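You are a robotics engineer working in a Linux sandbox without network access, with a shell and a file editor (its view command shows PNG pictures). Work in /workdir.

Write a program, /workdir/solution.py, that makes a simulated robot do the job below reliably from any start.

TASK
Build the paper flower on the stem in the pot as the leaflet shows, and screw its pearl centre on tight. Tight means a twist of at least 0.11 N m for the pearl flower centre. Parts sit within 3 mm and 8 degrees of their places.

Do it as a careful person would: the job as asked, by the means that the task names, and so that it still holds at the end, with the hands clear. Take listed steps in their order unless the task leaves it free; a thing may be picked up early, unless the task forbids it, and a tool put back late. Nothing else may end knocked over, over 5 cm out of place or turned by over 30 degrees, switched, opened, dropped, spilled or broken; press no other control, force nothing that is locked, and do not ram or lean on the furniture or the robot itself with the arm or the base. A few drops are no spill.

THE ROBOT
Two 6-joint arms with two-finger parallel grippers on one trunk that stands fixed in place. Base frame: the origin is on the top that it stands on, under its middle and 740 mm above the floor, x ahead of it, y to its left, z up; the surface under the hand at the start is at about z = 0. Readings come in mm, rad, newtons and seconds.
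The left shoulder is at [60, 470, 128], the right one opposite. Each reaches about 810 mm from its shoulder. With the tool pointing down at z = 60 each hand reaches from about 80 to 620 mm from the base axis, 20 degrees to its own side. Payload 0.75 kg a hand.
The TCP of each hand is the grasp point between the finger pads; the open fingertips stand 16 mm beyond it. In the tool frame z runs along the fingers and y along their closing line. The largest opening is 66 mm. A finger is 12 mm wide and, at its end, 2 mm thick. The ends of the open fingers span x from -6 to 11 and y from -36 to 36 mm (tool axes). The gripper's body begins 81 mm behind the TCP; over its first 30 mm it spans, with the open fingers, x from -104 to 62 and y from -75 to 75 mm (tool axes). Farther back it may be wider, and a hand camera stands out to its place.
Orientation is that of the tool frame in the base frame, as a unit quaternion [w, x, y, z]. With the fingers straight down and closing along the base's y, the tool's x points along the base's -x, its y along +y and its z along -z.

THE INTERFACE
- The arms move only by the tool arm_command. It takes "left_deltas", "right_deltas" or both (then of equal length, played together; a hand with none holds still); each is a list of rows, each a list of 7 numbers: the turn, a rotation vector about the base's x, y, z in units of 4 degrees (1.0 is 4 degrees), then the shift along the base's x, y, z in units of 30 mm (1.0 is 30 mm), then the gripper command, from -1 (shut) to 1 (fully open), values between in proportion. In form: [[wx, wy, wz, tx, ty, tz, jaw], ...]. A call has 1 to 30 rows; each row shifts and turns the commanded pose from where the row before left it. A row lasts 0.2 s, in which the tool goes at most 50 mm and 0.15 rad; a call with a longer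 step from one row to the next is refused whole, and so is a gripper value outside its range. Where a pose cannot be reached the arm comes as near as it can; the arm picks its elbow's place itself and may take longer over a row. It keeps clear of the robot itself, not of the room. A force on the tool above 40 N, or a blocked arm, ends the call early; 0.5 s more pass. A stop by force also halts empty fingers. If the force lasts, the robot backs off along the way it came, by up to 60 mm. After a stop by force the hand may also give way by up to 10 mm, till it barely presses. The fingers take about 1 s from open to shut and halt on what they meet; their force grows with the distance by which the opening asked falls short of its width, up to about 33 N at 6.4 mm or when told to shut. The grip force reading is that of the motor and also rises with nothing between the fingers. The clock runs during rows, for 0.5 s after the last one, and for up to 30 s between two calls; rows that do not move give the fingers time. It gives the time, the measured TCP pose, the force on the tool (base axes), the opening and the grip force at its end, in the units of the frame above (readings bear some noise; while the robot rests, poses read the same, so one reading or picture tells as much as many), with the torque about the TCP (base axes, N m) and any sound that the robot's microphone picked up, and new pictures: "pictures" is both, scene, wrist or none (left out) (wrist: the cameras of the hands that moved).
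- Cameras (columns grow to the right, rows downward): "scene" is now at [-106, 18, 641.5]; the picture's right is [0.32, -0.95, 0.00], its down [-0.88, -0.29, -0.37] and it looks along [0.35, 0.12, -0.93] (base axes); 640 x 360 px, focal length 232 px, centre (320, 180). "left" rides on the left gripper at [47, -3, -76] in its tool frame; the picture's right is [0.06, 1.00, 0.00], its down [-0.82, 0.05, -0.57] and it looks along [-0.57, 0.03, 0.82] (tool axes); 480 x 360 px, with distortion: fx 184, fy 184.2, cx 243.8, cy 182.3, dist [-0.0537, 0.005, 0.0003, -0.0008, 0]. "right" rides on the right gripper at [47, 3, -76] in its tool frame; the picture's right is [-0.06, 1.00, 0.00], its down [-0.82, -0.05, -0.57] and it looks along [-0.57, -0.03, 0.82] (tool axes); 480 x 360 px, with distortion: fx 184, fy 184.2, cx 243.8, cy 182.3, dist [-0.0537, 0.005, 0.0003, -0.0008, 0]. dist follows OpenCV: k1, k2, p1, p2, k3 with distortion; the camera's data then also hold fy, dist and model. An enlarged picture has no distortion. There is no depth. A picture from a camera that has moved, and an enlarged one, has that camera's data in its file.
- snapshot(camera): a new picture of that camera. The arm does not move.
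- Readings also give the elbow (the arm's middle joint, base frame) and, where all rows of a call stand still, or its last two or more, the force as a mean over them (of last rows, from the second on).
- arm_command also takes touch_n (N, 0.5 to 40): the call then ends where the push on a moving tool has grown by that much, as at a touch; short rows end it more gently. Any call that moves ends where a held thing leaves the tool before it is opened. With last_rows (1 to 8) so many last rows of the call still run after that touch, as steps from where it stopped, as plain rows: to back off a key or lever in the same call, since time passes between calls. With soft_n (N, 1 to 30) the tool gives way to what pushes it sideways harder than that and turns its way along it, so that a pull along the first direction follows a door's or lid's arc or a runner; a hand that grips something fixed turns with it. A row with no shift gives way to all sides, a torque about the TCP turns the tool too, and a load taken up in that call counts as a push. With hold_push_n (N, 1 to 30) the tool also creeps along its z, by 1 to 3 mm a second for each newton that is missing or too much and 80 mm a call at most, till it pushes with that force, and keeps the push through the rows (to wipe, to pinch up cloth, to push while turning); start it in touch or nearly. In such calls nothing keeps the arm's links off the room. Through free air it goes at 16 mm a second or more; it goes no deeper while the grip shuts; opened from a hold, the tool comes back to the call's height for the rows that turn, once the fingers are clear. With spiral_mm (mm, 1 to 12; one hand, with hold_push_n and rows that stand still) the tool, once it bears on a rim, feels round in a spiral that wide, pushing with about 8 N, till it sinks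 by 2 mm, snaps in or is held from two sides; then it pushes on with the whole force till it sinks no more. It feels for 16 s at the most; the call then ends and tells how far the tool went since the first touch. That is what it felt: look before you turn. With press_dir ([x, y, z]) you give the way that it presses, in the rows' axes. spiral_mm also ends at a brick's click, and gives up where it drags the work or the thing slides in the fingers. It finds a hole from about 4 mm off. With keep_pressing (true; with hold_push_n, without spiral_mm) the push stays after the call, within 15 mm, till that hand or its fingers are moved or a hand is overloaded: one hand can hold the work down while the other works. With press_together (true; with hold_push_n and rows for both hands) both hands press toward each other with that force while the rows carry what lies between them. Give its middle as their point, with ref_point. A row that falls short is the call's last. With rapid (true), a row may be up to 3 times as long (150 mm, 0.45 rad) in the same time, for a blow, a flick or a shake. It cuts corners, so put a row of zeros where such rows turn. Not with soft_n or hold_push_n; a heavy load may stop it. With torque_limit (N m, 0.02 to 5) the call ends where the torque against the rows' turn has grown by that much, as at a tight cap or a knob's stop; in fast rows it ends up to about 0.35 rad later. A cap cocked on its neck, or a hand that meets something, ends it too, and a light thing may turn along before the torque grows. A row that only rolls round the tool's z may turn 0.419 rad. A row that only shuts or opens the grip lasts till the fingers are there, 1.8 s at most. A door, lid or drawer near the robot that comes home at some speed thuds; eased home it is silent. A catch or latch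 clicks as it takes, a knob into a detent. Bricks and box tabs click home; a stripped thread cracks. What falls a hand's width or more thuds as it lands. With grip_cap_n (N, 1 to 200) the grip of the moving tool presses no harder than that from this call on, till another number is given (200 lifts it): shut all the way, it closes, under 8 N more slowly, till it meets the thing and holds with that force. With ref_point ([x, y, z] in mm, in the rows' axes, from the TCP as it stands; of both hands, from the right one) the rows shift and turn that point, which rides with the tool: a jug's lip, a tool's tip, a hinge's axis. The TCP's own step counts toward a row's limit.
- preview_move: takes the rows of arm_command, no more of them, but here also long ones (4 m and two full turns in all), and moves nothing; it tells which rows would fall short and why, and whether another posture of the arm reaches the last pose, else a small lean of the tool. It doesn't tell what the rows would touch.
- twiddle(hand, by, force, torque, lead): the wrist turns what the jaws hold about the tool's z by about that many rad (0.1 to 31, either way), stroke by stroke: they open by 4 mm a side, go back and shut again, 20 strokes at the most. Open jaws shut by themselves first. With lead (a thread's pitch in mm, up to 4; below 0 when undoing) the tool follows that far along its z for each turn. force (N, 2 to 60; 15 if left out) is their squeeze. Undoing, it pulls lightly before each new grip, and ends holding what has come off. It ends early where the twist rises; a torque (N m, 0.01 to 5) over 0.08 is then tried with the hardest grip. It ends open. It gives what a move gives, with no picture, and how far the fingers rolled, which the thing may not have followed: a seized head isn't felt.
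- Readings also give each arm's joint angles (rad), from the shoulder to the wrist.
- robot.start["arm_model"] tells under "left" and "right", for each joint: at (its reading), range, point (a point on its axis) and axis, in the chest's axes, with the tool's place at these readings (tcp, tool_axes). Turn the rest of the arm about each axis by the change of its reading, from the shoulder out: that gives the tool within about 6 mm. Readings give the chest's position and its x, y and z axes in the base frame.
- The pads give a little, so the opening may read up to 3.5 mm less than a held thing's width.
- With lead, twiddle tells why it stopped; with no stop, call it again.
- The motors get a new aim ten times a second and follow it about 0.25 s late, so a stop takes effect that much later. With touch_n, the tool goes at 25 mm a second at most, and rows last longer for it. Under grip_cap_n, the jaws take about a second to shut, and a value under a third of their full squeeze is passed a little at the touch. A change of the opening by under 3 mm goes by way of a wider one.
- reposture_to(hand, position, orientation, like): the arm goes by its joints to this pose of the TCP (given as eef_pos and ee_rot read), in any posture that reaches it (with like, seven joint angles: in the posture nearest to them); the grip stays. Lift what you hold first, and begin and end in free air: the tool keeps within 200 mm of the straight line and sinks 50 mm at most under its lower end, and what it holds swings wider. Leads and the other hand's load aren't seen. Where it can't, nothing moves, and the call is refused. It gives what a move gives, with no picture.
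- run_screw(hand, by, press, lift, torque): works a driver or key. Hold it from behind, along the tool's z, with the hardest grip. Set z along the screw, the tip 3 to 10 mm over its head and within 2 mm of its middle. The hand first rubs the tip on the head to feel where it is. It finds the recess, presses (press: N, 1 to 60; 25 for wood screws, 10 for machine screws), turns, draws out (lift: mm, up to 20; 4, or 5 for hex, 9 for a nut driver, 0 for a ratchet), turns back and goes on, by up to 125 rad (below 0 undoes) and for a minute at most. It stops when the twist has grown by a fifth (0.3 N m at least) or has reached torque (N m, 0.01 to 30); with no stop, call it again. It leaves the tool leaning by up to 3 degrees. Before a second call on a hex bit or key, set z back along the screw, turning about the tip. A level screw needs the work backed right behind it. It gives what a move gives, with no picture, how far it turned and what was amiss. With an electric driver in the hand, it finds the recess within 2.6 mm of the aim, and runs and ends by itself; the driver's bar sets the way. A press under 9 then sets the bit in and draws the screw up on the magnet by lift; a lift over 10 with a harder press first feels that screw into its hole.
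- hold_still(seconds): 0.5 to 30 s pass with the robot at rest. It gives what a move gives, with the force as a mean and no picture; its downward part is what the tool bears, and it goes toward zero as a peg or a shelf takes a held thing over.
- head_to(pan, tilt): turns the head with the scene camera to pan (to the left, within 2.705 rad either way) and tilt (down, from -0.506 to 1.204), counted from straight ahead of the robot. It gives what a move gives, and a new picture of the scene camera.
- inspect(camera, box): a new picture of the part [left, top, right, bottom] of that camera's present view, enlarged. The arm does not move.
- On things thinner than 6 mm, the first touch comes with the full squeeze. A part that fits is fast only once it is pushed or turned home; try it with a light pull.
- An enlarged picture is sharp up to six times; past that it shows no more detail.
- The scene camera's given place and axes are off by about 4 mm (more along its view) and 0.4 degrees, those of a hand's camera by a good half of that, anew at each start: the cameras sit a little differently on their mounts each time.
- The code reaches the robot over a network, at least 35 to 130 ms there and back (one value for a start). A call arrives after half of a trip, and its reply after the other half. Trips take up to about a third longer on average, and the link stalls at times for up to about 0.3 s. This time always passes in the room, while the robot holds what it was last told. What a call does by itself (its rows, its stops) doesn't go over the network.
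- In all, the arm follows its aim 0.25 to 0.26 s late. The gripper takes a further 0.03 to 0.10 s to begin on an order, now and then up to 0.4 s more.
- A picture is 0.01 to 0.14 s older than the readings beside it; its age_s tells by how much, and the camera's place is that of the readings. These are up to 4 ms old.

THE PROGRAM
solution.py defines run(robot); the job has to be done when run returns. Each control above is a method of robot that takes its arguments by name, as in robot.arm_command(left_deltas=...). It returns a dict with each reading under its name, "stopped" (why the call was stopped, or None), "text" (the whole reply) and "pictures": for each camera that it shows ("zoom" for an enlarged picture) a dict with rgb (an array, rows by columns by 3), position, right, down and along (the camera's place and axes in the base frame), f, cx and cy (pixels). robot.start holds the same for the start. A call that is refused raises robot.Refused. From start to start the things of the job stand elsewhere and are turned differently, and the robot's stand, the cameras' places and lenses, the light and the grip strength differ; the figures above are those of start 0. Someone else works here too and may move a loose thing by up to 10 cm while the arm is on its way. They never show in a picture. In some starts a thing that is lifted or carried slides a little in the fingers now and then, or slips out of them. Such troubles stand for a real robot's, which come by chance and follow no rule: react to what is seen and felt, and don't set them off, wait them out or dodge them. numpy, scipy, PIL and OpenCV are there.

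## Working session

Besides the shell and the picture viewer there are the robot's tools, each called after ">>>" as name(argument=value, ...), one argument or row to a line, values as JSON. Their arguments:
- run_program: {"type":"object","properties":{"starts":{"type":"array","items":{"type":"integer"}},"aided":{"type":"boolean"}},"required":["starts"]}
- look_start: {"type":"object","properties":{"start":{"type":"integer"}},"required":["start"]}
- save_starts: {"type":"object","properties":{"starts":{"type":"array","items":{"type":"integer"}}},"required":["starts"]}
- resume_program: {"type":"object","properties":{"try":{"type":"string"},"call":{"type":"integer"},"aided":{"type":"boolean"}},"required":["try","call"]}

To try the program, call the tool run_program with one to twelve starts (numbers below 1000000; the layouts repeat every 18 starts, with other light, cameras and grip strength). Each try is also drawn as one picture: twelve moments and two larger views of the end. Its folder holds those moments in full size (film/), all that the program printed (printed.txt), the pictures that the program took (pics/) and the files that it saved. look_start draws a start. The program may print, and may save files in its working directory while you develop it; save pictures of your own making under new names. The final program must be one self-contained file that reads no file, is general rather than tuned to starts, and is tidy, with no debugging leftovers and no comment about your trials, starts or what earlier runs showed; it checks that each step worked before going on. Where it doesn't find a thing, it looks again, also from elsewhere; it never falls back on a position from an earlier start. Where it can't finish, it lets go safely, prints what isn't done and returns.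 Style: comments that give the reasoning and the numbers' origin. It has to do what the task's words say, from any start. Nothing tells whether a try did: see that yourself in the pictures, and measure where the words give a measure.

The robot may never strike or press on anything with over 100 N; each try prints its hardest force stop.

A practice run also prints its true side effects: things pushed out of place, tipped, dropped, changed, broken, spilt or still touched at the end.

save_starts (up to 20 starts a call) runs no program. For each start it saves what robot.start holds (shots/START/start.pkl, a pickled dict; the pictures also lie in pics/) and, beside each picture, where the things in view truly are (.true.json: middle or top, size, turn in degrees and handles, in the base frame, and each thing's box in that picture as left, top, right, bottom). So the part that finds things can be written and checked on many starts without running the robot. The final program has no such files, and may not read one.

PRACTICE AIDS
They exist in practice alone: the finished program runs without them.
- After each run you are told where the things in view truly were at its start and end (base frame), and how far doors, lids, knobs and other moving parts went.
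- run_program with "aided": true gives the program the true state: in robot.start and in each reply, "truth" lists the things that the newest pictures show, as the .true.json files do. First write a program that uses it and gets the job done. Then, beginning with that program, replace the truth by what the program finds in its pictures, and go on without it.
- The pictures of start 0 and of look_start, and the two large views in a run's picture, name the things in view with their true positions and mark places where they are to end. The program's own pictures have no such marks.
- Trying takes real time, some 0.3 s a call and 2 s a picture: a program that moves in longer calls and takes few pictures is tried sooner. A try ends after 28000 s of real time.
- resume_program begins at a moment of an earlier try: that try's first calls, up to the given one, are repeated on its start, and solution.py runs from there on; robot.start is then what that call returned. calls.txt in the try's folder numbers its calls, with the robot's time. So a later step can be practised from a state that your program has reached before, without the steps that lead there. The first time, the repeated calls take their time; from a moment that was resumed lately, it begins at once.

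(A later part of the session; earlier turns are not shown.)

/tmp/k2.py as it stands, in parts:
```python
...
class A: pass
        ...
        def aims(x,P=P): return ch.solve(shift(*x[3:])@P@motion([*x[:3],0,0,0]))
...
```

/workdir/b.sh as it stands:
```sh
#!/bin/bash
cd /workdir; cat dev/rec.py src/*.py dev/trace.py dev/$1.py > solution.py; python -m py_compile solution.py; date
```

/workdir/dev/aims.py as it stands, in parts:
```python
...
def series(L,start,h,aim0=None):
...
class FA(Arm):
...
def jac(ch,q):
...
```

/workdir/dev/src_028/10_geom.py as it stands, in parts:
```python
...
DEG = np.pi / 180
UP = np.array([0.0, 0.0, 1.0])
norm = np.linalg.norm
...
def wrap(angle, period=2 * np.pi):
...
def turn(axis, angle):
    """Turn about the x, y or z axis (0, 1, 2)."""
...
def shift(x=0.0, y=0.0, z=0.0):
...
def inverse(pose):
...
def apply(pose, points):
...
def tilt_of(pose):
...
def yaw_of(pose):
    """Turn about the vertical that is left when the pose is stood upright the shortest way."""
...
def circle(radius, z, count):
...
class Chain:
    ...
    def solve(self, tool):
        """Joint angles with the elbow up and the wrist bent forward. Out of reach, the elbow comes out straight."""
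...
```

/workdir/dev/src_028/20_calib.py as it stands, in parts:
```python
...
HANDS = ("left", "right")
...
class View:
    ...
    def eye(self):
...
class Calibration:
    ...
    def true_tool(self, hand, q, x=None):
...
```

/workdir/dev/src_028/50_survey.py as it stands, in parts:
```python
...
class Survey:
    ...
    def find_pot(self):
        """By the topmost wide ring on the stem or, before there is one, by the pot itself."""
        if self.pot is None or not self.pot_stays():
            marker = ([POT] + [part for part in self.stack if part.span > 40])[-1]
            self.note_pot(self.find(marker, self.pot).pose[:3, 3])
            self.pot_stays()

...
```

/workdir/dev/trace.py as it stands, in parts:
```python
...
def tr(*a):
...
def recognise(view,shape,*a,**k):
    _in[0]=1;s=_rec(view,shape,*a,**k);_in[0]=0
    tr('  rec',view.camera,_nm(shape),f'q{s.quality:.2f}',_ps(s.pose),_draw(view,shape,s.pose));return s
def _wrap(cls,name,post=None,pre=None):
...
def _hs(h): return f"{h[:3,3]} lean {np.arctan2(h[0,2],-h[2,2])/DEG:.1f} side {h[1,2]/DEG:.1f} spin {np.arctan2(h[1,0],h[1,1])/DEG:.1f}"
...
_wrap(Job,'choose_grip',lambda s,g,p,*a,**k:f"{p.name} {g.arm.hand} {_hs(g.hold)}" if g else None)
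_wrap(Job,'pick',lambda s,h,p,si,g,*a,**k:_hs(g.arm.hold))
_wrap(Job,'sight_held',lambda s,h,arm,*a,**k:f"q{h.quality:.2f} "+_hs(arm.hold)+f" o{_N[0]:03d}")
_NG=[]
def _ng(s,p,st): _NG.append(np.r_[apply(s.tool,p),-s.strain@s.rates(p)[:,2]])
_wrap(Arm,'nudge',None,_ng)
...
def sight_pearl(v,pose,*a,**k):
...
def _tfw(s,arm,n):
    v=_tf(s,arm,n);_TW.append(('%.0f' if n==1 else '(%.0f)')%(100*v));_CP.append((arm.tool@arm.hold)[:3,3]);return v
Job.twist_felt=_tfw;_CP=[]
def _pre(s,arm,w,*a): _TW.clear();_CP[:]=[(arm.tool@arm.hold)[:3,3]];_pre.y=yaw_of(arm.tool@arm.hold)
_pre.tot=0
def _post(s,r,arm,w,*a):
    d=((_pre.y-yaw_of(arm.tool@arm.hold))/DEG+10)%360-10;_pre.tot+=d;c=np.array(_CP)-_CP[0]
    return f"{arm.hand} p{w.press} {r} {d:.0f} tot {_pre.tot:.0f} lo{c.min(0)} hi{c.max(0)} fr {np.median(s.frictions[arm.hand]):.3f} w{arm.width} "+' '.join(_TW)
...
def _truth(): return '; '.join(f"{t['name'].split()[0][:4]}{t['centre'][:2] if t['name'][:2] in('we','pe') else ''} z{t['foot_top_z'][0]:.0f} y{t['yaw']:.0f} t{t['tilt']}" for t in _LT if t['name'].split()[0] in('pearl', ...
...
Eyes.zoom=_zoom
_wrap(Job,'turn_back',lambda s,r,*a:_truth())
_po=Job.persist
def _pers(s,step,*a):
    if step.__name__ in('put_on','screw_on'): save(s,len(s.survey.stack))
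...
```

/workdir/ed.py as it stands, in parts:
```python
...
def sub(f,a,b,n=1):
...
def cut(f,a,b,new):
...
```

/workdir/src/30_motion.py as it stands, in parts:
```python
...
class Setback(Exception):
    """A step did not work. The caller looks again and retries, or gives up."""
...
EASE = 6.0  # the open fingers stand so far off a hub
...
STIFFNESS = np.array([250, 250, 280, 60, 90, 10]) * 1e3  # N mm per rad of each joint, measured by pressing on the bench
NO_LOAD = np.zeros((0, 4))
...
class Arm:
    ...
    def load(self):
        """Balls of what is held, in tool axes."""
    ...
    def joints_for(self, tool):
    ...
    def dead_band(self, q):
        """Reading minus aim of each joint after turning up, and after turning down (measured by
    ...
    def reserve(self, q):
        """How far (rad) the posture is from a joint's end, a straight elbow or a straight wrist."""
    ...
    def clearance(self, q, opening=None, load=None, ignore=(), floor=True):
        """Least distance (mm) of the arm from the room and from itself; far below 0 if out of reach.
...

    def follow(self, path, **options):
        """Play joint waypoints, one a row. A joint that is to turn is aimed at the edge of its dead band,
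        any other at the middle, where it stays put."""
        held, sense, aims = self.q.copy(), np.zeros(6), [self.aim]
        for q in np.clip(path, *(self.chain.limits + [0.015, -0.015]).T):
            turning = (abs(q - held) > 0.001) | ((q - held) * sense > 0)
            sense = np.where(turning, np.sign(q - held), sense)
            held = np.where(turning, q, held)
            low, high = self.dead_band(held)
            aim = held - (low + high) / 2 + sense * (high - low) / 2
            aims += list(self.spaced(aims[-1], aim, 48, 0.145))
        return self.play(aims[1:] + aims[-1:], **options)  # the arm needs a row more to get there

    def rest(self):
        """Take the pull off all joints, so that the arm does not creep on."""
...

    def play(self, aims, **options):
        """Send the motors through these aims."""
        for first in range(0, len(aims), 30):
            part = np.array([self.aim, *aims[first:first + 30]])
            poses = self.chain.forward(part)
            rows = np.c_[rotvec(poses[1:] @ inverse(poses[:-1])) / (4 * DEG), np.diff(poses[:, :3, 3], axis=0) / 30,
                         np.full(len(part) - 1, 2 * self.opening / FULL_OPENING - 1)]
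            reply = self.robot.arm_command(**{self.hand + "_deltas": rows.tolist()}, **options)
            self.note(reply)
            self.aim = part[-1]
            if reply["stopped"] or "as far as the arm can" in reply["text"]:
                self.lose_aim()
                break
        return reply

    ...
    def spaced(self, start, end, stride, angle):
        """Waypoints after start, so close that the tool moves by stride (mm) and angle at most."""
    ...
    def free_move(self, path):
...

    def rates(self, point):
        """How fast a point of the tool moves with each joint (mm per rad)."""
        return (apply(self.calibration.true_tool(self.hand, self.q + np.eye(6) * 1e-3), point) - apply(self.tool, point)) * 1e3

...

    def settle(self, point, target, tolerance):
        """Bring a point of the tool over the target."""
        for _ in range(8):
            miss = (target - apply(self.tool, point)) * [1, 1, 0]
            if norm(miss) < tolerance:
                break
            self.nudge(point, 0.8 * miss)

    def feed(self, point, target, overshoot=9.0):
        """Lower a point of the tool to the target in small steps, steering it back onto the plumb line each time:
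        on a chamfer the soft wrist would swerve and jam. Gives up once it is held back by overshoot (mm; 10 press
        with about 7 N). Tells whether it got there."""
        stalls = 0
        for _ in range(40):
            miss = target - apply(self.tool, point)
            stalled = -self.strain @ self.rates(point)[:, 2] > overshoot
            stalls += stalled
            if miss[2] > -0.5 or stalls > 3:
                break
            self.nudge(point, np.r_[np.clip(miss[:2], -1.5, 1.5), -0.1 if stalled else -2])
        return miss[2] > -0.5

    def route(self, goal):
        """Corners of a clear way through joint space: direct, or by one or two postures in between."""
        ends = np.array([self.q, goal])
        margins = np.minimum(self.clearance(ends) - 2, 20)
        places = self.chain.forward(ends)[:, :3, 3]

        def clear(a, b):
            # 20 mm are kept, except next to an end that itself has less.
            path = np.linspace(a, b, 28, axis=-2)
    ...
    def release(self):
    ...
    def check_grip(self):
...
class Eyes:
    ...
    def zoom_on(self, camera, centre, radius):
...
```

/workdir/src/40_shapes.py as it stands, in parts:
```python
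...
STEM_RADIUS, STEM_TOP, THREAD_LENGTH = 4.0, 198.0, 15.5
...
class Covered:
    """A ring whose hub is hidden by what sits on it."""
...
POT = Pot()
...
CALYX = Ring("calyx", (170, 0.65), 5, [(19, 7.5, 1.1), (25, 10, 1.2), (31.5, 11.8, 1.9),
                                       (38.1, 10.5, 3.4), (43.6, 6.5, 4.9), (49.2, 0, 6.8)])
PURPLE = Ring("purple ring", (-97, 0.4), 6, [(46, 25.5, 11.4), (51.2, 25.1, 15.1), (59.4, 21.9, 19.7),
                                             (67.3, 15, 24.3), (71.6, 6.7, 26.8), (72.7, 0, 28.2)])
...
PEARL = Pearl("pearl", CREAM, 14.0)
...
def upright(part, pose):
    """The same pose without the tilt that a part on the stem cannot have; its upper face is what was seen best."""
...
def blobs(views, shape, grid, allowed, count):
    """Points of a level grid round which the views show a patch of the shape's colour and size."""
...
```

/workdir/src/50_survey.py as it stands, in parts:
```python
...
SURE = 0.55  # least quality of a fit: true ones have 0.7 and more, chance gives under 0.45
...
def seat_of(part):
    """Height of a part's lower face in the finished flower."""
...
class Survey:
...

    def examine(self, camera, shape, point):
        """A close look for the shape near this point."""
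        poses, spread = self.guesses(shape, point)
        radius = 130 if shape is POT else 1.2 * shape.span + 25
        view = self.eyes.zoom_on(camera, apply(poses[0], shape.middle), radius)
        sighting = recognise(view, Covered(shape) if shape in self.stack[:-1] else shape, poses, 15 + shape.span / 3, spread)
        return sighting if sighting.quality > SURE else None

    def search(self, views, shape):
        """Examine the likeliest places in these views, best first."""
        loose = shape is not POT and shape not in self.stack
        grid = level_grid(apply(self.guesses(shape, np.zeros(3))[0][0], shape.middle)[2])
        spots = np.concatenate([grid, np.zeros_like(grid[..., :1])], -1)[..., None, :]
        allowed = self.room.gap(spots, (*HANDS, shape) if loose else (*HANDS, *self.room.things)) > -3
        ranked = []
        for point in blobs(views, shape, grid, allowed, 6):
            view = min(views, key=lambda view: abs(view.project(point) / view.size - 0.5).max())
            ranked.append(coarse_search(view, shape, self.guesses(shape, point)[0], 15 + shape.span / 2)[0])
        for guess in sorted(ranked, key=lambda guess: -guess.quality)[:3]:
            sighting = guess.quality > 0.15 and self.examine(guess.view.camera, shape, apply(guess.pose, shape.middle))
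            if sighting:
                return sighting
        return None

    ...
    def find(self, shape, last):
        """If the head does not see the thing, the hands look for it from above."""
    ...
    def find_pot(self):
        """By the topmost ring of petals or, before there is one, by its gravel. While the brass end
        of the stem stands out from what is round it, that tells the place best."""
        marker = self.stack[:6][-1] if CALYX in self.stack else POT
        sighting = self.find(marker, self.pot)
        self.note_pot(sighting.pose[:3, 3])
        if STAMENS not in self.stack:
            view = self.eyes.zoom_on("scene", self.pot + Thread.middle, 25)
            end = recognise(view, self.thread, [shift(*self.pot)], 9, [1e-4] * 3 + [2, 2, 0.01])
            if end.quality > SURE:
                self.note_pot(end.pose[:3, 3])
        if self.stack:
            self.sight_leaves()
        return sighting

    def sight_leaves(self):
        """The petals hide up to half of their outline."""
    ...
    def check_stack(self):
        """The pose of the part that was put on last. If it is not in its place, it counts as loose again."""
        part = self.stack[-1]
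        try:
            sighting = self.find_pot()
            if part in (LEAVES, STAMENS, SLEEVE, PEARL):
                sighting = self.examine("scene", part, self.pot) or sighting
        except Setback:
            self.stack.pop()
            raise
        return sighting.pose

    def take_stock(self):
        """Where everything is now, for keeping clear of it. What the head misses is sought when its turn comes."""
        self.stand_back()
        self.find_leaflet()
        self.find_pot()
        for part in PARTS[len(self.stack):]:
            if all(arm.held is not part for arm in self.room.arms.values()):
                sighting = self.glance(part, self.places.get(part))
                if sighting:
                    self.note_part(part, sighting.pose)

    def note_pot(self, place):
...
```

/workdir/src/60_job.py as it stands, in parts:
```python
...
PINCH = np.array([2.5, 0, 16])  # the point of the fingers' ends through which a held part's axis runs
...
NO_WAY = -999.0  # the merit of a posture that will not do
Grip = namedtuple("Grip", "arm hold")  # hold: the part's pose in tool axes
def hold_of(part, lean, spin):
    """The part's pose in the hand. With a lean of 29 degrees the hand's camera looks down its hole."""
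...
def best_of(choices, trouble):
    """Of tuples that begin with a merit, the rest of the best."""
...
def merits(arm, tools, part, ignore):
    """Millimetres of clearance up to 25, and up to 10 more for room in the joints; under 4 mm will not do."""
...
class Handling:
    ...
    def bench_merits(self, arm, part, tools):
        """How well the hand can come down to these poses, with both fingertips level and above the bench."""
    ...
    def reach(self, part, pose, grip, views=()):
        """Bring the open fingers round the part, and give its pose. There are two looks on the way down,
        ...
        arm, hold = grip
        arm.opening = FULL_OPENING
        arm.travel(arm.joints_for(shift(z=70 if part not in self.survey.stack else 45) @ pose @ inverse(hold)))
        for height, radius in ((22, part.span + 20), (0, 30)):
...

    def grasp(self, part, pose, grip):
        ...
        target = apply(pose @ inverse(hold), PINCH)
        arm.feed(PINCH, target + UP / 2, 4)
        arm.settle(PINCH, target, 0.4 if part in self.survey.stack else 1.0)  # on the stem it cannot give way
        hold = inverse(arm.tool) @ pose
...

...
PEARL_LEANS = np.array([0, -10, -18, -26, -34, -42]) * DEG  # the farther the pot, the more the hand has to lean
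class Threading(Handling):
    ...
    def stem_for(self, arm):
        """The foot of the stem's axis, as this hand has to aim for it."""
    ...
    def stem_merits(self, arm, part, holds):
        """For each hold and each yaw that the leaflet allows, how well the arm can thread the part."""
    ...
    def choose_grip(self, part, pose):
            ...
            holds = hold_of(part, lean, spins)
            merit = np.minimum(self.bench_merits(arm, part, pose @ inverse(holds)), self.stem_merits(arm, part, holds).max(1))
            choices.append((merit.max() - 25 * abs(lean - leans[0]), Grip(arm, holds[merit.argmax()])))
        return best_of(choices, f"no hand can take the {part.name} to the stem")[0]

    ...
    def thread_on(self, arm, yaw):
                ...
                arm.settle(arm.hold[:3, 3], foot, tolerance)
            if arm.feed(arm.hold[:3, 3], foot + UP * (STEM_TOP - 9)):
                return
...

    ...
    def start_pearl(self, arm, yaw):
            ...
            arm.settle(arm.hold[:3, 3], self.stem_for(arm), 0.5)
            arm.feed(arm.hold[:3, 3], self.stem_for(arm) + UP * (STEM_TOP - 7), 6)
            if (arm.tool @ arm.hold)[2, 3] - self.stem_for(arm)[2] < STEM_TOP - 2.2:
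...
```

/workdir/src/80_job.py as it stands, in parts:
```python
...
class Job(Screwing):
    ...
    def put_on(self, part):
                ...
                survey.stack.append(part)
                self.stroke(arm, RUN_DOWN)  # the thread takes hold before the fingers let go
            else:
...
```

```bash
cd /workdir && cut -c1-210 runs/028_start1/trace.txt | grep -E "q6|TRUTH" | head -32; cut -c1-210 runs/027_start1/trace.txt | grep -E "q6|TRUTH|Tz" | head -40
```

```text
[15 0s] TRUTH - weighted [237.0, -14.0] z0.0 y-5 t0; large  z139.0 y85 t0; pink  z151.0 y-130 t0; small  z163.0 y68 t0; yellow  z175.0 y-101 t0; pearl [237.0, -14.0] z187.0 y-40 t0
[19 784s] q6 329.5 lag 13 Tz 0.037 w 26.2 [-1.6 -0.2 -1.4] [-2.02, -2.34, 13.49]
[22 786s] q6 334.4 lag 14 Tz 0.030 w 26.0 [-2.  -0.4 -1.9] [-0.1, 1.48, 17.35]
[23 0s] TRUTH 1 weighted [237.0, -14.0] z0.0 y-5 t0; large  z139.0 y84 t0; pink  z151.0 y-131 t0; small  z163.0 y67 t0; yellow  z175.0 y-103 t0; pearl [237.0, -14.0] z187.0 y-83 t0
[26 789s] q6 339.6 lag 11 Tz 0.037 w 26.2 [-2.3 -0.2 -1.9] [-1.6, -1.53, 16.21]
[29 791s] q6 344.6 lag 11 Tz 0.107 w 26.2 [-1.6 -0.  -1.9] [1.56, 5.18, 20.92]
[30 0s] TRUTH 3 weighted [237.0, -14.0] z0.0 y-5 t0; large  z139.0 y84 t0; pink  z151.0 y-131 t0; small  z163.0 y66 t0; yellow  z175.0 y-104 t0; pearl [237.0, -14.0] z187.0 y-93 t0
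[33 794s] q6 349.1 lag 20 Tz 0.137 w 26.2 [-1.9 -0.3 -2.5] [1.57, 5.25, 18.71]
[36 796s] q6 354.0 lag 21 Tz 0.187 w 26.2 [-1.9 -0.3 -2.5] [-1.83, -4.81, 12.44]
[37 0s] TRUTH 5 weighted [237.0, -14.0] z0.0 y-5 t0; large  z139.0 y84 t0; pink  z151.0 y-131 t0; small  z163.0 y66 t0; yellow  z175.0 y-104 t0; pearl [237.0, -14.0] z187.0 y-101 t0
[40 799s] q6 358.7 lag 26 Tz 0.220 w 26.2 [-2.2 -0.1 -2.5] [-0.27, 1.25, 16.07]
[43 802s] q6 363.9 lag 24 Tz 0.273 w 26.2 [-1.7 -0.  -2.8] [1.58, 5.44, 19.18]
[44 0s] TRUTH 7 weighted [237.0, -14.0] z0.0 y-5 t0; large  z139.0 y84 t0; pink  z151.0 y-131 t0; small  z163.0 y66 t0; yellow  z175.0 y-104 t0; pearl [237.0, -14.0] z187.0 y-109 t0
[47 804s] q6 368.6 lag 29 Tz 0.337 w 26.4 [-2.1  0.3 -3.8] [-1.92, -3.55, 11.35]
[50 807s] q6 373.4 lag 32 Tz 0.337 w 26.4 [-2.2 -0.1 -4.4] [0.19, 1.1, 15.9]
[51 0s] TRUTH 9 weighted [237.0, -14.0] z0.0 y-5 t0; large  z139.0 y83 t0; pink  z151.0 y-132 t0; small  z163.0 y65 t0; yellow  z175.0 y-104 t0; pearl [237.0, -14.0] z187.0 y-114 t0
[54 809s] q6 378.6 lag 28 Tz 0.370 w 26.6 [-3.2 -0.1 -4.4] [-1.55, -2.28, 13.1]
[57 812s] q6 384.1 lag 20 Tz 0.187 w 26.4 [-4.3 -0.4 -4.4] [-3.97, -5.45, 11.05]
[58 0s] TRUTH 11 weighted [236.0, -14.0] z0.0 y-6 t0; large  z139.0 y83 t0; pink  z151.0 y-132 t0; small  z163.0 y64 t0; yellow  z175.0 y-105 t0; pearl [236.0, -14.0] z187.0 y-116 t0
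[61 814s] q6 388.7 lag 27 Tz 0.290 w 26.2 [-5.8  0.2 -4.4] [-1.97, -0.55, 15.45]
[64 817s] q6 393.8 lag 25 Tz 0.230 w 25.7 [-6.7  0.  -4.3] [-5.9, -9.67, 7.98]
[65 0s] TRUTH 13 weighted [236.0, -13.0] z0.0 y-7 t0; large  z139.0 y82 t0; pink  z151.0 y-134 t0; small  z163.0 y63 t0; yellow  z175.0 y-106 t0; pearl [236.0, -13.0] z187.0 y-118 t0
[68 820s] q6 398.9 lag 24 Tz 0.290 w 25.7 [-7.4  1.1 -4.9] [-5.16, -5.37, 9.4]
[71 822s] q6 403.9 lag 23 Tz 0.223 w 25.3 [-9.2  1.6 -5.8] [-6.85, -7.41, 7.39]
[72 0s] TRUTH 15 weighted [236.0, -12.0] z0.0 y-9 t0; large  z139.0 y80 t0; pink  z151.0 y-135 t0; small  z163.0 y61 t0; yellow  z175.0 y-108 t0; pearl [236.0, -12.0] z187.0 y-120 t0
[75 825s] q6 408.1 lag 37 Tz 0.397 w 25.3 [-9.5  2.  -5.8] [-2.8, 3.98, 17.02]
[78 827s] q6 413.5 lag 30 Tz 0.483 w 25.3 [-8.2  2.8 -5.3] [-3.82, -0.6, 10.67]
[79 0s] TRUTH 17 weighted [237.0, -12.0] z0.0 y-11 t0; large  z139.0 y77 t0; pink  z151.0 y-138 t0; small  z163.0 y59 t0; yellow  z175.0 y-111 t0; pearl [237.0, -12.0] z187.0 y-127 t0
[82 830s] q6 418.9 lag 24 Tz 0.220 w 25.3 [-5.8  2.2 -6. ] [-4.34, -3.8, 7.73]
[85 832s] q6 423.6 lag 29 Tz 0.317 w 24.9 [-6.2  2.9 -6. ] [-2.86, 0.72, 10.62]
[86 0s] TRUTH 19 weighted [240.0, -13.0] z0.0 y-15 t0; large  z139.0 y73 t0; pink  z151.0 y-142 t0; small  z163.0 y55 t0; yellow  z175.0 y-115 t0; pearl [240.0, -13.0] z187.0 y-134 t0
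[89 835s] q6 429.3 lag 16 Tz 0.103 w 23.5 [-7.5  4.3 -6.3] [0.73, 13.46, 19.92]
[19 784s] q6 292.6 lag 14 Tz 0.013 w 26.2
[22 786s] q6 295.1 lag 21 Tz 0.023 w 26.2
[25 789s] q6 298.4 lag 13 Tz 0.053 w 26.2
[28 791s] q6 301.0 lag 18 Tz 0.033 w 26.2
[29 0s] TRUTH 3 weighted [237.0, -15.0] z0.0 y-5 t0; large  z139.0 y85 t0; pink  z151.0 y-130 t0; small  z163.0 y68 t0; yellow  z175.0 y-101 t0; pearl [237.0, -15.0] z187.0 y-52 t0
[32 794s] q6 303.9 lag 17 Tz 0.033 w 26.2
[35 796s] q6 306.8 lag 16 Tz 0.030 w 26.2
[38 799s] q6 309.6 lag 18 Tz 0.043 w 26.2
[41 802s] q6 312.6 lag 15 Tz 0.017 w 26.2
[42 0s] TRUTH 7 weighted [237.0, -15.0] z0.0 y-5 t0; large  z139.0 y84 t0; pink  z151.0 y-130 t0; small  z163.0 y67 t0; yellow  z175.0 y-102 t0; pearl [237.0, -15.0] z187.0 y-63 t0
[45 804s] q6 315.3 lag 18 Tz 0.040 w 26.2
[48 807s] q6 318.5 lag 12 Tz 0.057 w 26.2
[51 809s] q6 321.1 lag 17 Tz 0.060 w 26.2
[54 812s] q6 324.0 lag 16 Tz 0.047 w 26.2
[55 0s] TRUTH 11 weighted [238.0, -15.0] z0.0 y-6 t0; large  z139.0 y83 t0; pink  z151.0 y-132 t0; small  z163.0 y65 t0; yellow  z175.0 y-104 t0; pearl [238.0, -15.0] z187.0 y-74 t0
[58 814s] q6 327.2 lag 10 Tz 0.010 w 26.2
[61 817s] q6 330.0 lag 12 Tz 0.040 w 26.2
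[64 819s] q6 332.7 lag 14 Tz 0.040 w 26.2
[67 822s] q6 335.4 lag 17 Tz 0.037 w 26.2
[68 0s] TRUTH 15 weighted [238.0, -15.0] z0.0 y-6 t0; large  z139.0 y82 t0; pink  z151.0 y-133 t0; small  z163.0 y64 t0; yellow  z175.0 y-106 t0; pearl [238.0, -15.0] z187.0 y-86 t0
[71 824s] q6 338.5 lag 13 Tz 0.080 w 26.2
[74 827s] q6 341.0 lag 20 Tz 0.110 w 26.2
[77 829s] q6 342.7 lag 15 Tz 0.100 w 26.2
[80 832s] q6 344.1 lag 15 Tz 0.120 w 26.2
[81 0s] TRUTH 19 weighted [238.0, -15.0] z0.0 y-6 t0; large  z139.0 y82 t0; pink  z151.0 y-133 t0; small  z163.0 y63 t0; yellow  z175.0 y-107 t0; pearl [238.0, -15.0] z187.0 y-94 t0
[84 834s] q6 345.6 lag 14 Tz 0.080 w 26.2
[87 837s] q6 346.9 lag 17 Tz 0.137 w 26.2
[90 840s] q6 348.3 lag 17 Tz 0.133 w 26.2
[93 842s] q6 349.6 lag 19 Tz 0.150 w 26.2
[94 0s] TRUTH 23 weighted [238.0, -15.0] z0.0 y-7 t0; large  z139.0 y81 t0; pink  z151.0 y-134 t0; small  z163.0 y62 t0; yellow  z175.0 y-108 t0; pearl [238.0, -15.0] z187.0 y-100 t0
[97 845s] q6 351.4 lag 13 Tz 0.110 w 26.2
[100 847s] q6 352.7 lag 15 Tz 0.120 w 26.2
[103 850s] q6 354.1 lag 16 Tz 0.140 w 26.2
[106 852s] q6 355.6 lag 15 Tz 0.150 w 26.2
[107 0s] TRUTH 27 weighted [239.0, -15.0] z0.0 y-11 t0; large  z139.0 y77 t0; pink  z151.0 y-138 t0; small  z163.0 y59 t0; yellow  z175.0 y-112 t0; pearl [239.0, -15.0] z187.0 y-105 t0
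[110 855s] q6 356.9 lag 17 Tz 0.160 w 26.2
[113 857s] q6 358.1 lag 21 Tz 0.167 w 26.2
[116 860s] q6 359.8 lag 16 Tz 0.117 w 26.2
[119 862s] q6 361.3 lag 15 Tz 0.147 w 26.2
[120 0s] TRUTH 31 weighted [238.0, -16.0] z0.0 y-12 t0; large  z139.0 y76 t0; pink  z151.0 y-140 t0; small  z163.0 y57 t0; yellow  z175.0 y-114 t0; pearl [238.0, -16.0] z187.0 y-111 t0
```

```bash
cd /workdir && cat > /tmp/a.py <<'E'
exec(open('dev/aims.py').read())
D=[]
d=pickle.load(open('runs/016_start2/state_7.pkl','rb'))
sets=[(load(29),d['start'],h,d['arms'][a][1]) for a,h in enumerate(HANDS)]
for s in(1,2,3):
    L=load(f'16.{s}');sets+=[(L,L[0][2],h,None) for h in HANDS]
for g,(L,st,h,a0) in enumerate(sets):
    ch,S=series(L,st,h,a0);fa=FA(ch)
    for i,A,q,q2,r in S:
        if not(r[h+'_gripper_width']>30 or r[h+'_eef_pos'][2]>235) or q2[2]-ch.crank<.25: continue
        dd=q2-q if len(A)<5 else (A[-1]-A[-4])*(abs(q2-q)>.003);dd[1]*=len(A)>4 or abs((A[-1]-A[0])[1])<.015
        lo,hi=fa.dead_band(q2);D.append((g,jac(ch,q2).T,A[-1]-q2,np.where(dd>.003,-lo,np.where(dd<-.003,-hi,np.nan)),q2[2]-ch.crank,len(A),A[-1]-A[0]))
G,J,X,Y,B,N,DA=[np.array(x) for x in zip(*D)];E=(Y-X)*1e3   # true aim - reckoned aim
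import warnings;warnings.simplefilter('ignore')
for g in range(8): E[G==g]-=np.nanmedian(E[(G==g)&(N>4)],0)
np.set_printoptions(precision=1)
for lo,hi in((.25,.4),(.4,.6),(.6,.9),(.9,1.3),(1.3,3)):
  for nm,m in(('long',N>4),('short',N<=4)):
    for sg in(1,-1):
      k=m&(B>lo)&(B<hi);mid=np.nanmean(Y,0);Z=np.where((Y-mid)*sg>0,E,np.nan)[k];print(lo,nm,sg,np.isfinite(Z).sum(0),np.nanmean(Z,0),np.nanstd(Z,0))
E
./py /tmp/a.py
```

```text
0.25 long 1 [0 6 0 1 6 1] [nan 6.5 nan 1.2 0.9 4.2] [nan 7.6 nan 0.  9.  0. ]
0.25 long -1 [2 0 6 2 0 5] [ 4.3  nan -9.4 -8.6  nan -0.5] [ 4.2  nan 14.5  7.   nan  2.8]
0.25 short 1 [ 2  5 13 15 30  6] [ 1.2 13.8 -4.9  1.6  9.8  6.3] [2.9 4.3 9.  1.8 7.2 3.9]
0.25 short -1 [ 1  4 32  8 10 10] [  0.1 -23.9 -21.8  -4.3   2.5  -0.7] [ 0.   0.7 12.4  2.2  4.1  2.5]
0.4 long 1 [ 8 12  1  1 10  5] [  0.2   3.2   0.7 -32.9  -4.2  -1.4] [ 1.9 10.6  0.   0.   9.3  5.1]
0.4 long -1 [ 4  1 12  7  3  8] [ 5.4  6.1 -4.9 -1.5 13.9 -0.2] [ 4.8  0.  19.5 12.2 20.7  4.5]
0.4 short 1 [ 0  0  7  9 18  2] [nan nan 9.5 7.1 7.9 2.9] [nan nan 7.1 2.2 4.  1.2]
0.4 short -1 [ 2  0 23 10  8  4] [ -3.9   nan -13.2   2.8  -4.7  -8.5] [3.1 nan 4.3 2.3 4.9 0.9]
0.6 long 1 [28 43 24 31 31 28] [  3.1   6.8  -0.4 -14.   14.5   6.1] [ 5.3 15.3 23.9 16.2 20.1 12.2]
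0.6 long -1 [12 18 38 17 30 33] [  2.6   6.  -14.6  -1.8   2.    3.3] [ 6.5 10.8 22.1 18.1 20.7 11.7]
0.6 short 1 [ 1 13 12 14 24  3] [ -1.4   7.7   7.1 -11.1  12.7   0.8] [ 0.  12.7 13.6 18.  20.6  4.3]
0.6 short -1 [ 3  0  7 11 18  8] [ -3.6   nan -34.1 -12.5   5.    5.1] [ 2.7  nan 23.9 18.9 17.2 10.9]
0.9 long 1 [35 44 27 27 42 35] [ 3.8 -0.7  4.9 -7.5  4.7 13.3] [ 6.9 12.5 21.  20.3 18.  15.6]
0.9 long -1 [15 21 41 33 24 35] [ 0.3  4.3  1.  -4.6 -3.6 -2.5] [ 8.2 10.9 18.1 23.6 19.2 16.6]
0.9 short 1 [ 0  0  3  5 10  2] [  nan   nan  27.2 -12.1  -4.9  23.3] [ nan  nan 27.8 21.  34.4  5.5]
0.9 short -1 [ 0  0  5 15  4  2] [  nan   nan -13.2 -15.1 -11.6  21.3] [ nan  nan 17.  15.5 25.4 16.9]
1.3 long 1 [21 50 87 49 38 47] [  3.8 -11.6   2.5  -9.6  -2.3 -10.5] [ 6.4 11.  11.1 22.3 12.6 28.1]
1.3 long -1 [62 53 15 51 62 56] [-14.1   4.3   5.7  15.5   3.5  -5. ] [15.6  5.6 13.2 17.7 14.1 27.8]
1.3 short 1 [0 0 1 8 5 8] [  nan   nan -10.3  13.1  11.5  14.6] [ nan  nan  0.  28.5 15.6 40.3]
1.3 short -1 [4 0 0 9 1 8] [-10.9   nan   nan -12.2   7.7  -3.6] [19.1  nan  nan 39.3  0.  48.6]
```

```bash
cd /workdir && cat > src/70_screw.py <<'E'


# ------------------------------------------------------------------------------------------------
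# Screwing the pearl on
# ------------------------------------------------------------------------------------------------

# A way to turn: the step between two checks, the press (N), and the twist (N m) at which it ends. It also ends
# when the pot turns along. Once the pearl is seated, the twist grows by 0.011 N m a degree. The pot alone spins from
# about 0.14 N m on; pressed down with 9 N, from about 0.3. Either end of TIGHTEN thus lies well above the 0.11 asked for.
Way = namedtuple("Way", "step press twist")
RUN_DOWN = Way(14 * DEG, 3.0, 0.08)
TIGHTEN = Way(4 * DEG, 9.0, 0.2)

Wrench = namedtuple("Wrench", "grip yaw swing")  # its strokes run from yaw + swing to yaw - swing


def arc(arm, tool, centre, angles):
    """Postures in which the tool is turned clockwise by these angles about the plumb line through centre."""
    return arm.joints_for(shift(*centre) @ turn(2, -angles) @ shift(*-centre) @ tool)


def room_to_turn(arm, tool, centre, sense=1, bend=0.3):
    """How far the tool can be so turned, with the elbow bent by that much at least."""
    angles = np.arange(120) * 3 * DEG
    q = arc(arm, tool, centre, sense * angles)
    free = ((arm.clearance(q, 2 * (PEARL.radius + EASE), NO_LOAD, (POT, *HANDS)) > 10)
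            & (arm.reserve(q) > 0.04) & (q[:, 2] - arm.chain.crank > bend))
    free[1:] &= abs(np.diff(q, axis=0)).max(1) < 1
    return angles[max(free.argmin() - 1, 0)]


class Screwing(Threading):
    def __init__(self, robot):
        super().__init__(robot)
        self.frictions = {hand: [0.04] * 9 for hand in HANDS}  # torques (N m) of the last joint while the pearl ran free

    def choose_wrench(self, centre):
        """Long strokes count, and a hand that leans little. A nearly straight elbow steers badly."""
        choices = []
        for arm, lean in itertools.product(self.arms, PEARL_LEANS):
            hold, (x, y, _) = hold_of(PEARL, lean, 0), centre - arm.chain.shoulder
            tool = shift(*centre) @ turn(2, np.arctan2(y, x)) @ inverse(hold)
            back, ahead = (room_to_turn(arm, tool, centre, sense, 0.55) for sense in (-1, 1))
            merit = back + ahead - 2 * abs(lean) + min(merits(arm, shift(z=32) @ tool, PEARL, (POT,)), 0)
            wrench = Wrench(Grip(arm, hold), np.arctan2(y, x) + (back - ahead) / 2, (back + ahead) / 2)
            choices.append((merit if back + ahead > 60 * DEG else NO_WAY, wrench))
        return best_of(choices, "no hand can turn the pearl")[0]

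    def turn_back(self, wrench, pose):
        """Swing the open hand back round the pearl, by a whole number of its twelve flats. Gives the pearl's pose."""
        (arm, hold), centre = wrench.grip, pose[:3, 3]
        angle = (wrench.swing - wrap(yaw_of(pose) - wrench.yaw)) // (30 * DEG) * 30 * DEG
        pose = pose @ turn(2, angle)
        arm.free_move(arc(arm, pose @ inverse(hold), centre, np.linspace(angle, 0, int(abs(angle) / 0.12) + 3)[1:]))
        arm.rest()
        sighting = sight_pearl(self.eyes.zoom_on(arm.hand, centre + UP * 12, 24), pose, 9)
        if sighting.quality < SURE:
            raise Setback("the pearl is not where it was")
        pose[:3, 3] = upright(PEARL, sighting.pose)[:3, 3]
        return pose

    def twist_felt(self, arm, count):
        """The least that the twist on the pearl can be, by the last joint's torque beyond its friction. A reading
        scatters by 0.02 N m. A leaning hand also feels its share of the 0.35 N m with which the pads may cant the pearl."""
        torques, lean = [arm.roll_torque], np.pi - tilt_of(arm.tool)
        for _ in range(count - 1):
            arm.play([arm.aim])
            torques.append(arm.roll_torque)
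        return np.mean(torques) - max(np.median(self.frictions[arm.hand]), 0.02) - 0.35 * np.sin(lean)

    def stroke(self, arm, angle, way, watch):
        """Turn the held pearl clockwise by up to that angle, bearing down on it. With watch, that goes in steps,
        while the head looks whether the leaves turn along. Gives the angle at which it was stopped, or None."""
        point, tool, leaf_yaw = arm.hold[:3, 3], arm.tool, self.survey.leaf_yaw
        angles = np.linspace(0, angle, int(angle / min(way.step, 5 * DEG)) + 2)
        if norm(point[:2]) < 2 and tilt_of(tool) > 176 * DEG:  # the last joint alone does it
            path = arm.q + np.outer(angles, np.eye(6)[5]) * arm.chain.sense
        else:
            path = arc(arm, tool, apply(tool, point), angles)
        path -= np.array([arm.rates(point, q)[:, 2] for q in path]) * way.press / STIFFNESS
        for steps in np.array_split(range(len(path)), int(angle / way.step) * watch + 1):
            if arm.follow(path[steps])["stopped"]:
                raise Setback("the hand was stopped while it turned the pearl")
            arm.check_grip()
            if watch:
                self.survey.sight_leaves()
                if (leaf_yaw - self.survey.leaf_yaw > 3 * DEG
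                        or self.twist_felt(arm, 1) > way.twist - 0.03 and self.twist_felt(arm, 5) > way.twist):
                    return angles[steps[-1]]
                if way is RUN_DOWN:
                    self.frictions[arm.hand].append(arm.roll_torque)
                    leaf_yaw += (self.survey.leaf_yaw - leaf_yaw) / 4  # a slow creep is no sign of the seat
        return None

    def screw_on(self):
        """The thread (M8, 1.25 mm a turn) takes about six turns."""
        centre = self.survey.pot + UP * (seat_of(PEARL) + 7)
        wrench, way = self.choose_wrench(centre), RUN_DOWN
        arm = wrench.grip.arm
        pose = upright(PEARL, self.reach(PEARL, shift(*centre + self.offsets[arm.hand]) @ turn(2, wrench.yaw), wrench.grip))
        for _ in range(60):
            pose = self.turn_back(wrench, pose)
            self.grasp(PEARL, pose, wrench.grip)
            angle = wrench.swing + wrap(yaw_of(pose) - wrench.yaw)
            gap = pose[2, 3] - self.stem_for(arm)[2] - seat_of(PEARL)
            stop = self.stroke(arm, angle, way, watch=gap - 1.25 * angle / (2 * np.pi) < 2 or way is TIGHTEN)
            pose = pose @ turn(2, yaw_of(arm.tool @ arm.hold) - yaw_of(pose))
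            arm.rest()
            arm.release()
            if stop is not None and way is TIGHTEN and stop < 50 * DEG:
                return
            way = RUN_DOWN if stop is None else TIGHTEN
        raise Setback("the pearl does not get tight")
E
cat > /tmp/e.py <<'E'
from ed import *
f='src/30_motion.py'
sub(f,"def follow(self, path, **options):","def follow(self, path, leave=()):")
sub(f,'''any other at the middle, where it stays put."""''','''any other at the middle, where it stays put. The joints listed in leave keep their aims."""''')
sub(f,'''            aims += list(self.spaced(aims[-1], aim, 48, 0.145))
        return self.play(aims[1:] + aims[-1:], **options)''','''            aim[list(leave)] = self.aim[list(leave)]
            aims += list(self.spaced(aims[-1], aim, 48, 0.145))
        return self.play(aims[1:] + aims[-1:])''')
sub(f,"def play(self, aims, **options):","def play(self, aims):");sub(f,"rows.tolist()}, **options)","rows.tolist()})")
cut(f,"    def rates(","    def settle(",'''    def rates(self, point, q):
        """How fast a point of the tool moves with each joint (mm per rad)."""
        places = apply(self.calibration.true_tool(self.hand, q + np.eye(7, 6) * 1e-3), point)
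        return (places[:6] - places[6]) * 1e3

    @property
    def strain(self):
        """How far each joint's aim lies beyond what friction accounts for: it presses on something."""
        low, high = self.dead_band(self.q)
        return self.aim - np.clip(self.aim, self.q - high, self.q - low)

    def nudge(self, point, step):
        """Move a point of the tool a little or, where it is held back, press that much harder. The shoulder
        lowers it. The two light wrist joints steer it: they stick least, and on their short lever a slip counts least."""
        turns = self.strain
        turns[[1, 3, 4]] += np.linalg.solve(self.rates(point, self.q)[[1, 3, 4]].T, step)
        turns[1] *= step[2] != 0
        self.follow([self.q + turns], leave=(0, 2, 5))

''')
cut(f,"    def feed(","    def route(",'''    def feed(self, point, target, force):
        """Lower a point of the tool to the target in small steps, steering it back onto the plumb line each time:
        on a chamfer the soft wrist would swerve and jam. Gives up at about that force (N). Tells whether it got there."""
        stalls = 0
        for _ in range(40):
            miss = target - apply(self.tool, point)
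            stalled = -self.strain[1] * STIFFNESS[1] / self.rates(point, self.q)[1, 2] > force
            stalls += stalled
            if miss[2] > -0.5 or stalls > 3:
                break
            self.nudge(point, np.r_[np.clip(miss[:2], -1.5, 1.5), -0.1 if stalled else max(miss[2], -2)])
        return miss[2] > -0.5

''')
f='src/60_job.py'
sub(f,"(STEM_TOP - 9)):","(STEM_TOP - 9), 7):");sub(f,"(STEM_TOP - 7), 6)","(STEM_TOP - 7), 5)")
sub(f,"arm.feed(PINCH, target + UP / 2, 4)","arm.feed(PINCH, target + UP, 3)")
sub(f,"        arm.settle(PINCH, target, 0.4 if part in self.survey.stack else 1.0)  # on the stem it cannot give way","        arm.settle(PINCH, target, 0.8)")
sub(f,"70 if part not in self.survey.stack else 45","32 if part in self.survey.stack else 70")
sub(f,"merit = np.minimum(self.bench_merits(arm, part, pose @ inverse(holds)), self.stem_merits(arm, part, holds).max(1))","merit = self.bench_merits(arm, part, pose @ inverse(holds)) + self.stem_merits(arm, part, holds).max(1)")
sub(f,"merit.max() - 25 * abs(lean - leans[0])","merit.max() - (20 if part is PEARL else 50) * abs(lean - leans[0])")
f='src/80_job.py'
sub(f,"self.stroke(arm, RUN_DOWN)  # the thread takes hold before the fingers let go","""angle = room_to_turn(arm, arm.tool, (arm.tool @ arm.hold)[:3, 3])
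                self.stroke(arm, angle, RUN_DOWN, watch=False)  # the thread takes hold before the fingers let go""")
f='src/50_survey.py'
sub(f,"marker = self.stack[:6][-1] if CALYX in self.stack else POT","marker = PURPLE if PURPLE in self.stack else CALYX if CALYX in self.stack else POT")
sub(f,'"""By the topmost ring of petals or,','"""By the widest ring of petals on it or,')
sub(f,'''        sighting = self.find(marker, self.pot)
        self.note_pot(sighting.pose[:3, 3])
''','''        self.note_pot(self.find(marker, self.pot).pose[:3, 3])
''');sub(f,'''            self.sight_leaves()
        return sighting
''','''            self.sight_leaves()
''')
cut(f,"        part = self.stack[-1]\n","    def take_stock",'''        part = self.stack[-1]
        try:
            self.find_pot()
            sighting = self.sight("scene", part, self.pot)
            # A part that hangs too high seems to stand off the stem by about as much.
            if part is not PEARL and (sighting.quality < 0.4 or norm((sighting.pose[:3, 3] - self.pot)[:2]) > 5):
                raise Setback(f"the {part.name} is not in its place on the stem")
        except Setback:
            self.stack.pop()
            raise
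        return sighting.pose

''')
sub(f,'''    def examine(self, camera, shape, point):
        """A close look''','''    def sight(self, camera, shape, point):
        """A close look''')
sub(f,'''        sighting = recognise(view, Covered(shape) if shape in self.stack[:-1] else shape, poses, 15 + shape.span / 3, spread)
''','''        return recognise(view, Covered(shape) if shape in self.stack[:-1] else shape, poses, 15 + shape.span / 3, spread)

    def examine(self, camera, shape, point):
        sighting = self.sight(camera, shape, point)
''')
sub(f,'''        ranked = []
        for point in blobs(views, shape, grid, allowed, 6):''','''        ranked, points = [], list(blobs(views, shape, grid, allowed, 6))
        if not loose and self.pot is not None:  # what lies on a ring spoils its patch of colour
            points += list(self.pot + circle(75, grid[0, 0, 2], 7))
        for point in points:''')
f='dev/trace.py'
sub(f,"-s.strain@s.rates(p)[:,2]","-s.strain[1]*STIFFNESS[1]/s.rates(p,s.q)[1,2]")
sub(f,"def _pre(s,arm,w,*a)","def _pre(s,arm,*a,**k)");sub(f,"def _post(s,r,arm,w,*a):","def _post(s,r,arm,an,w,*a,**k):\n    _CP.append((arm.tool@arm.hold)[:3,3]);r=r and round(r/DEG)")
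sub(f,"_TW.append(('%.0f' if n==1 else '(%.0f)')%(100*v))","_TW.append('%.0f/%.1f'%(100*arm.roll_torque,s.survey.leaf_yaw/DEG) if n==1 else '(%.0f)'%(100*v))")
sub(f,"    tr('  rec',view.camera","    if _sys._getframe(2).f_code.co_name=='stroke' and s.quality>.35: return s\n    tr('  rec',view.camera")
sub(f,"_wrap(Job,'turn_back',lambda s,r,*a:_truth())","_wrap(Job,'turn_back',lambda s,r,*a:_truth())\n_wrap(Job,'screw_on',lambda s,r,*a:(s.eyes.zoom_on('scene',s.survey.pot+UP*150,120),_truth())[1])\n_wrap(Job,'grasp',lambda s,r,p,po,g:_hs(g.arm.hold)+f' w{g.arm.width}')")
sub(f,"_wrap(Job,'pick',lambda s,h,p,si,g,*a,**k:_hs(g.arm.hold))\n","")
E
./py /tmp/e.py; ./r.sh 016_start2 7
```

```text
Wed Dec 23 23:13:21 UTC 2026
[336 0s] STATE 7 call 336
```

>>> resume_program(
  try="016_start2",
  call=336,
  aided=true,
)

```text
start 2: the program ran to its end; ended at 1235 s after 621 calls; force stops 0; side effects: none; picture: runs/030_start2/film.png
truly, at the start (base frame, mm): weighted flower pot middle [399.0, 8.0, 99.0], turned 118.0 degrees; green paper leaf pair middle [454.0, -237.0, 18.0], turned 77.0 degrees; green stem sleeve middle [227.0, 21.0, 23.0], turned -33.0 degrees; teal paper calyx middle [105.0, -141.0, 6.0], turned 180.0 degrees; large purple petal ring middle [471.0, 305.0, 21.0], turned -97.0 degrees; pink petal ring middle [272.0, 341.0, 18.0], turned -93.0 degrees; small white petal ring middle [280.0, -341.0, 13.0], turned -137.0 degrees; yellow stamen ring middle [348.0, 207.0, 12.0], turned -1.0 degrees; pearl flower centre middle [169.0, 5.0, 12.0], turned -75.0 degrees; petal board middle [348.0, 263.0, 3.0], turned -89.0 degrees; leaf board middle [343.0, -235.0, 3.0], turned -90.0 degrees; flower leaflet middle [623.0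, -74.0, 133.0], turned -93.0 degrees
truly, at the end (base frame, mm): weighted flower pot middle [423.0, 7.0, 99.0], turned 73.0 degrees; green paper leaf pair middle [423.0, 5.0, 82.0], turned 170.0 degrees; green stem sleeve middle [423.0, 7.0, 104.0], turned -122.0 degrees; teal paper calyx middle [422.0, 3.0, 133.0], turned -101.0 degrees; large purple petal ring middle [424.0, 7.0, 154.0], turned -40.0 degrees; pink petal ring middle [423.0, 6.0, 162.0], turned 109.0 degrees; small white petal ring middle [424.0, 4.0, 170.0], turned -82.0 degrees; yellow stamen ring middle [424.0, 6.0, 181.0], turned -137.0 degrees; pearl flower centre middle [423.0, 7.0, 199.0], turned -85.0 degrees; orange t-shirt middle [297.0, 537.0, 40.0], its own corners (two of the hem, then the upper outer ends) [[378.0, 556.0, 11.0], [298.0, 570.0, 6.0], [224.0, 604.0, 6.0], [329.0, 459.0, 11.0]], the middle of its top edge [217.0, 499.0, 16.0], 19% lying open; t-shirt tray middle [383.0, 543.0, 23.0], turned -90.0 degrees; blue t-shirt middle [467.0, 549.0, 34.0], its own corners (two of the hem, then the upper outer ends) [[514.0, 572.0, 6.0], [501.0, 512.0, 5.0], [480.0, 470.0, 5.0], [436.0, 579.0, 5.0]], the middle of its top edge [480.0, 493.0, 33.0], 19% lying open; petal board middle [348.0, 263.0, 3.0], turned -89.0 degrees; leaf board middle [343.0, -235.0, 3.0], turned -90.0 degrees
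Setback: the pearl is not where it was.
Setback: the stem's end is not where it was.
Setback: the stem's end is not where it was.
Setback: the stem's end is not where it was.
Setback: the stem's end is not where it was.
Setback: the pearl is not in the fingers.
```

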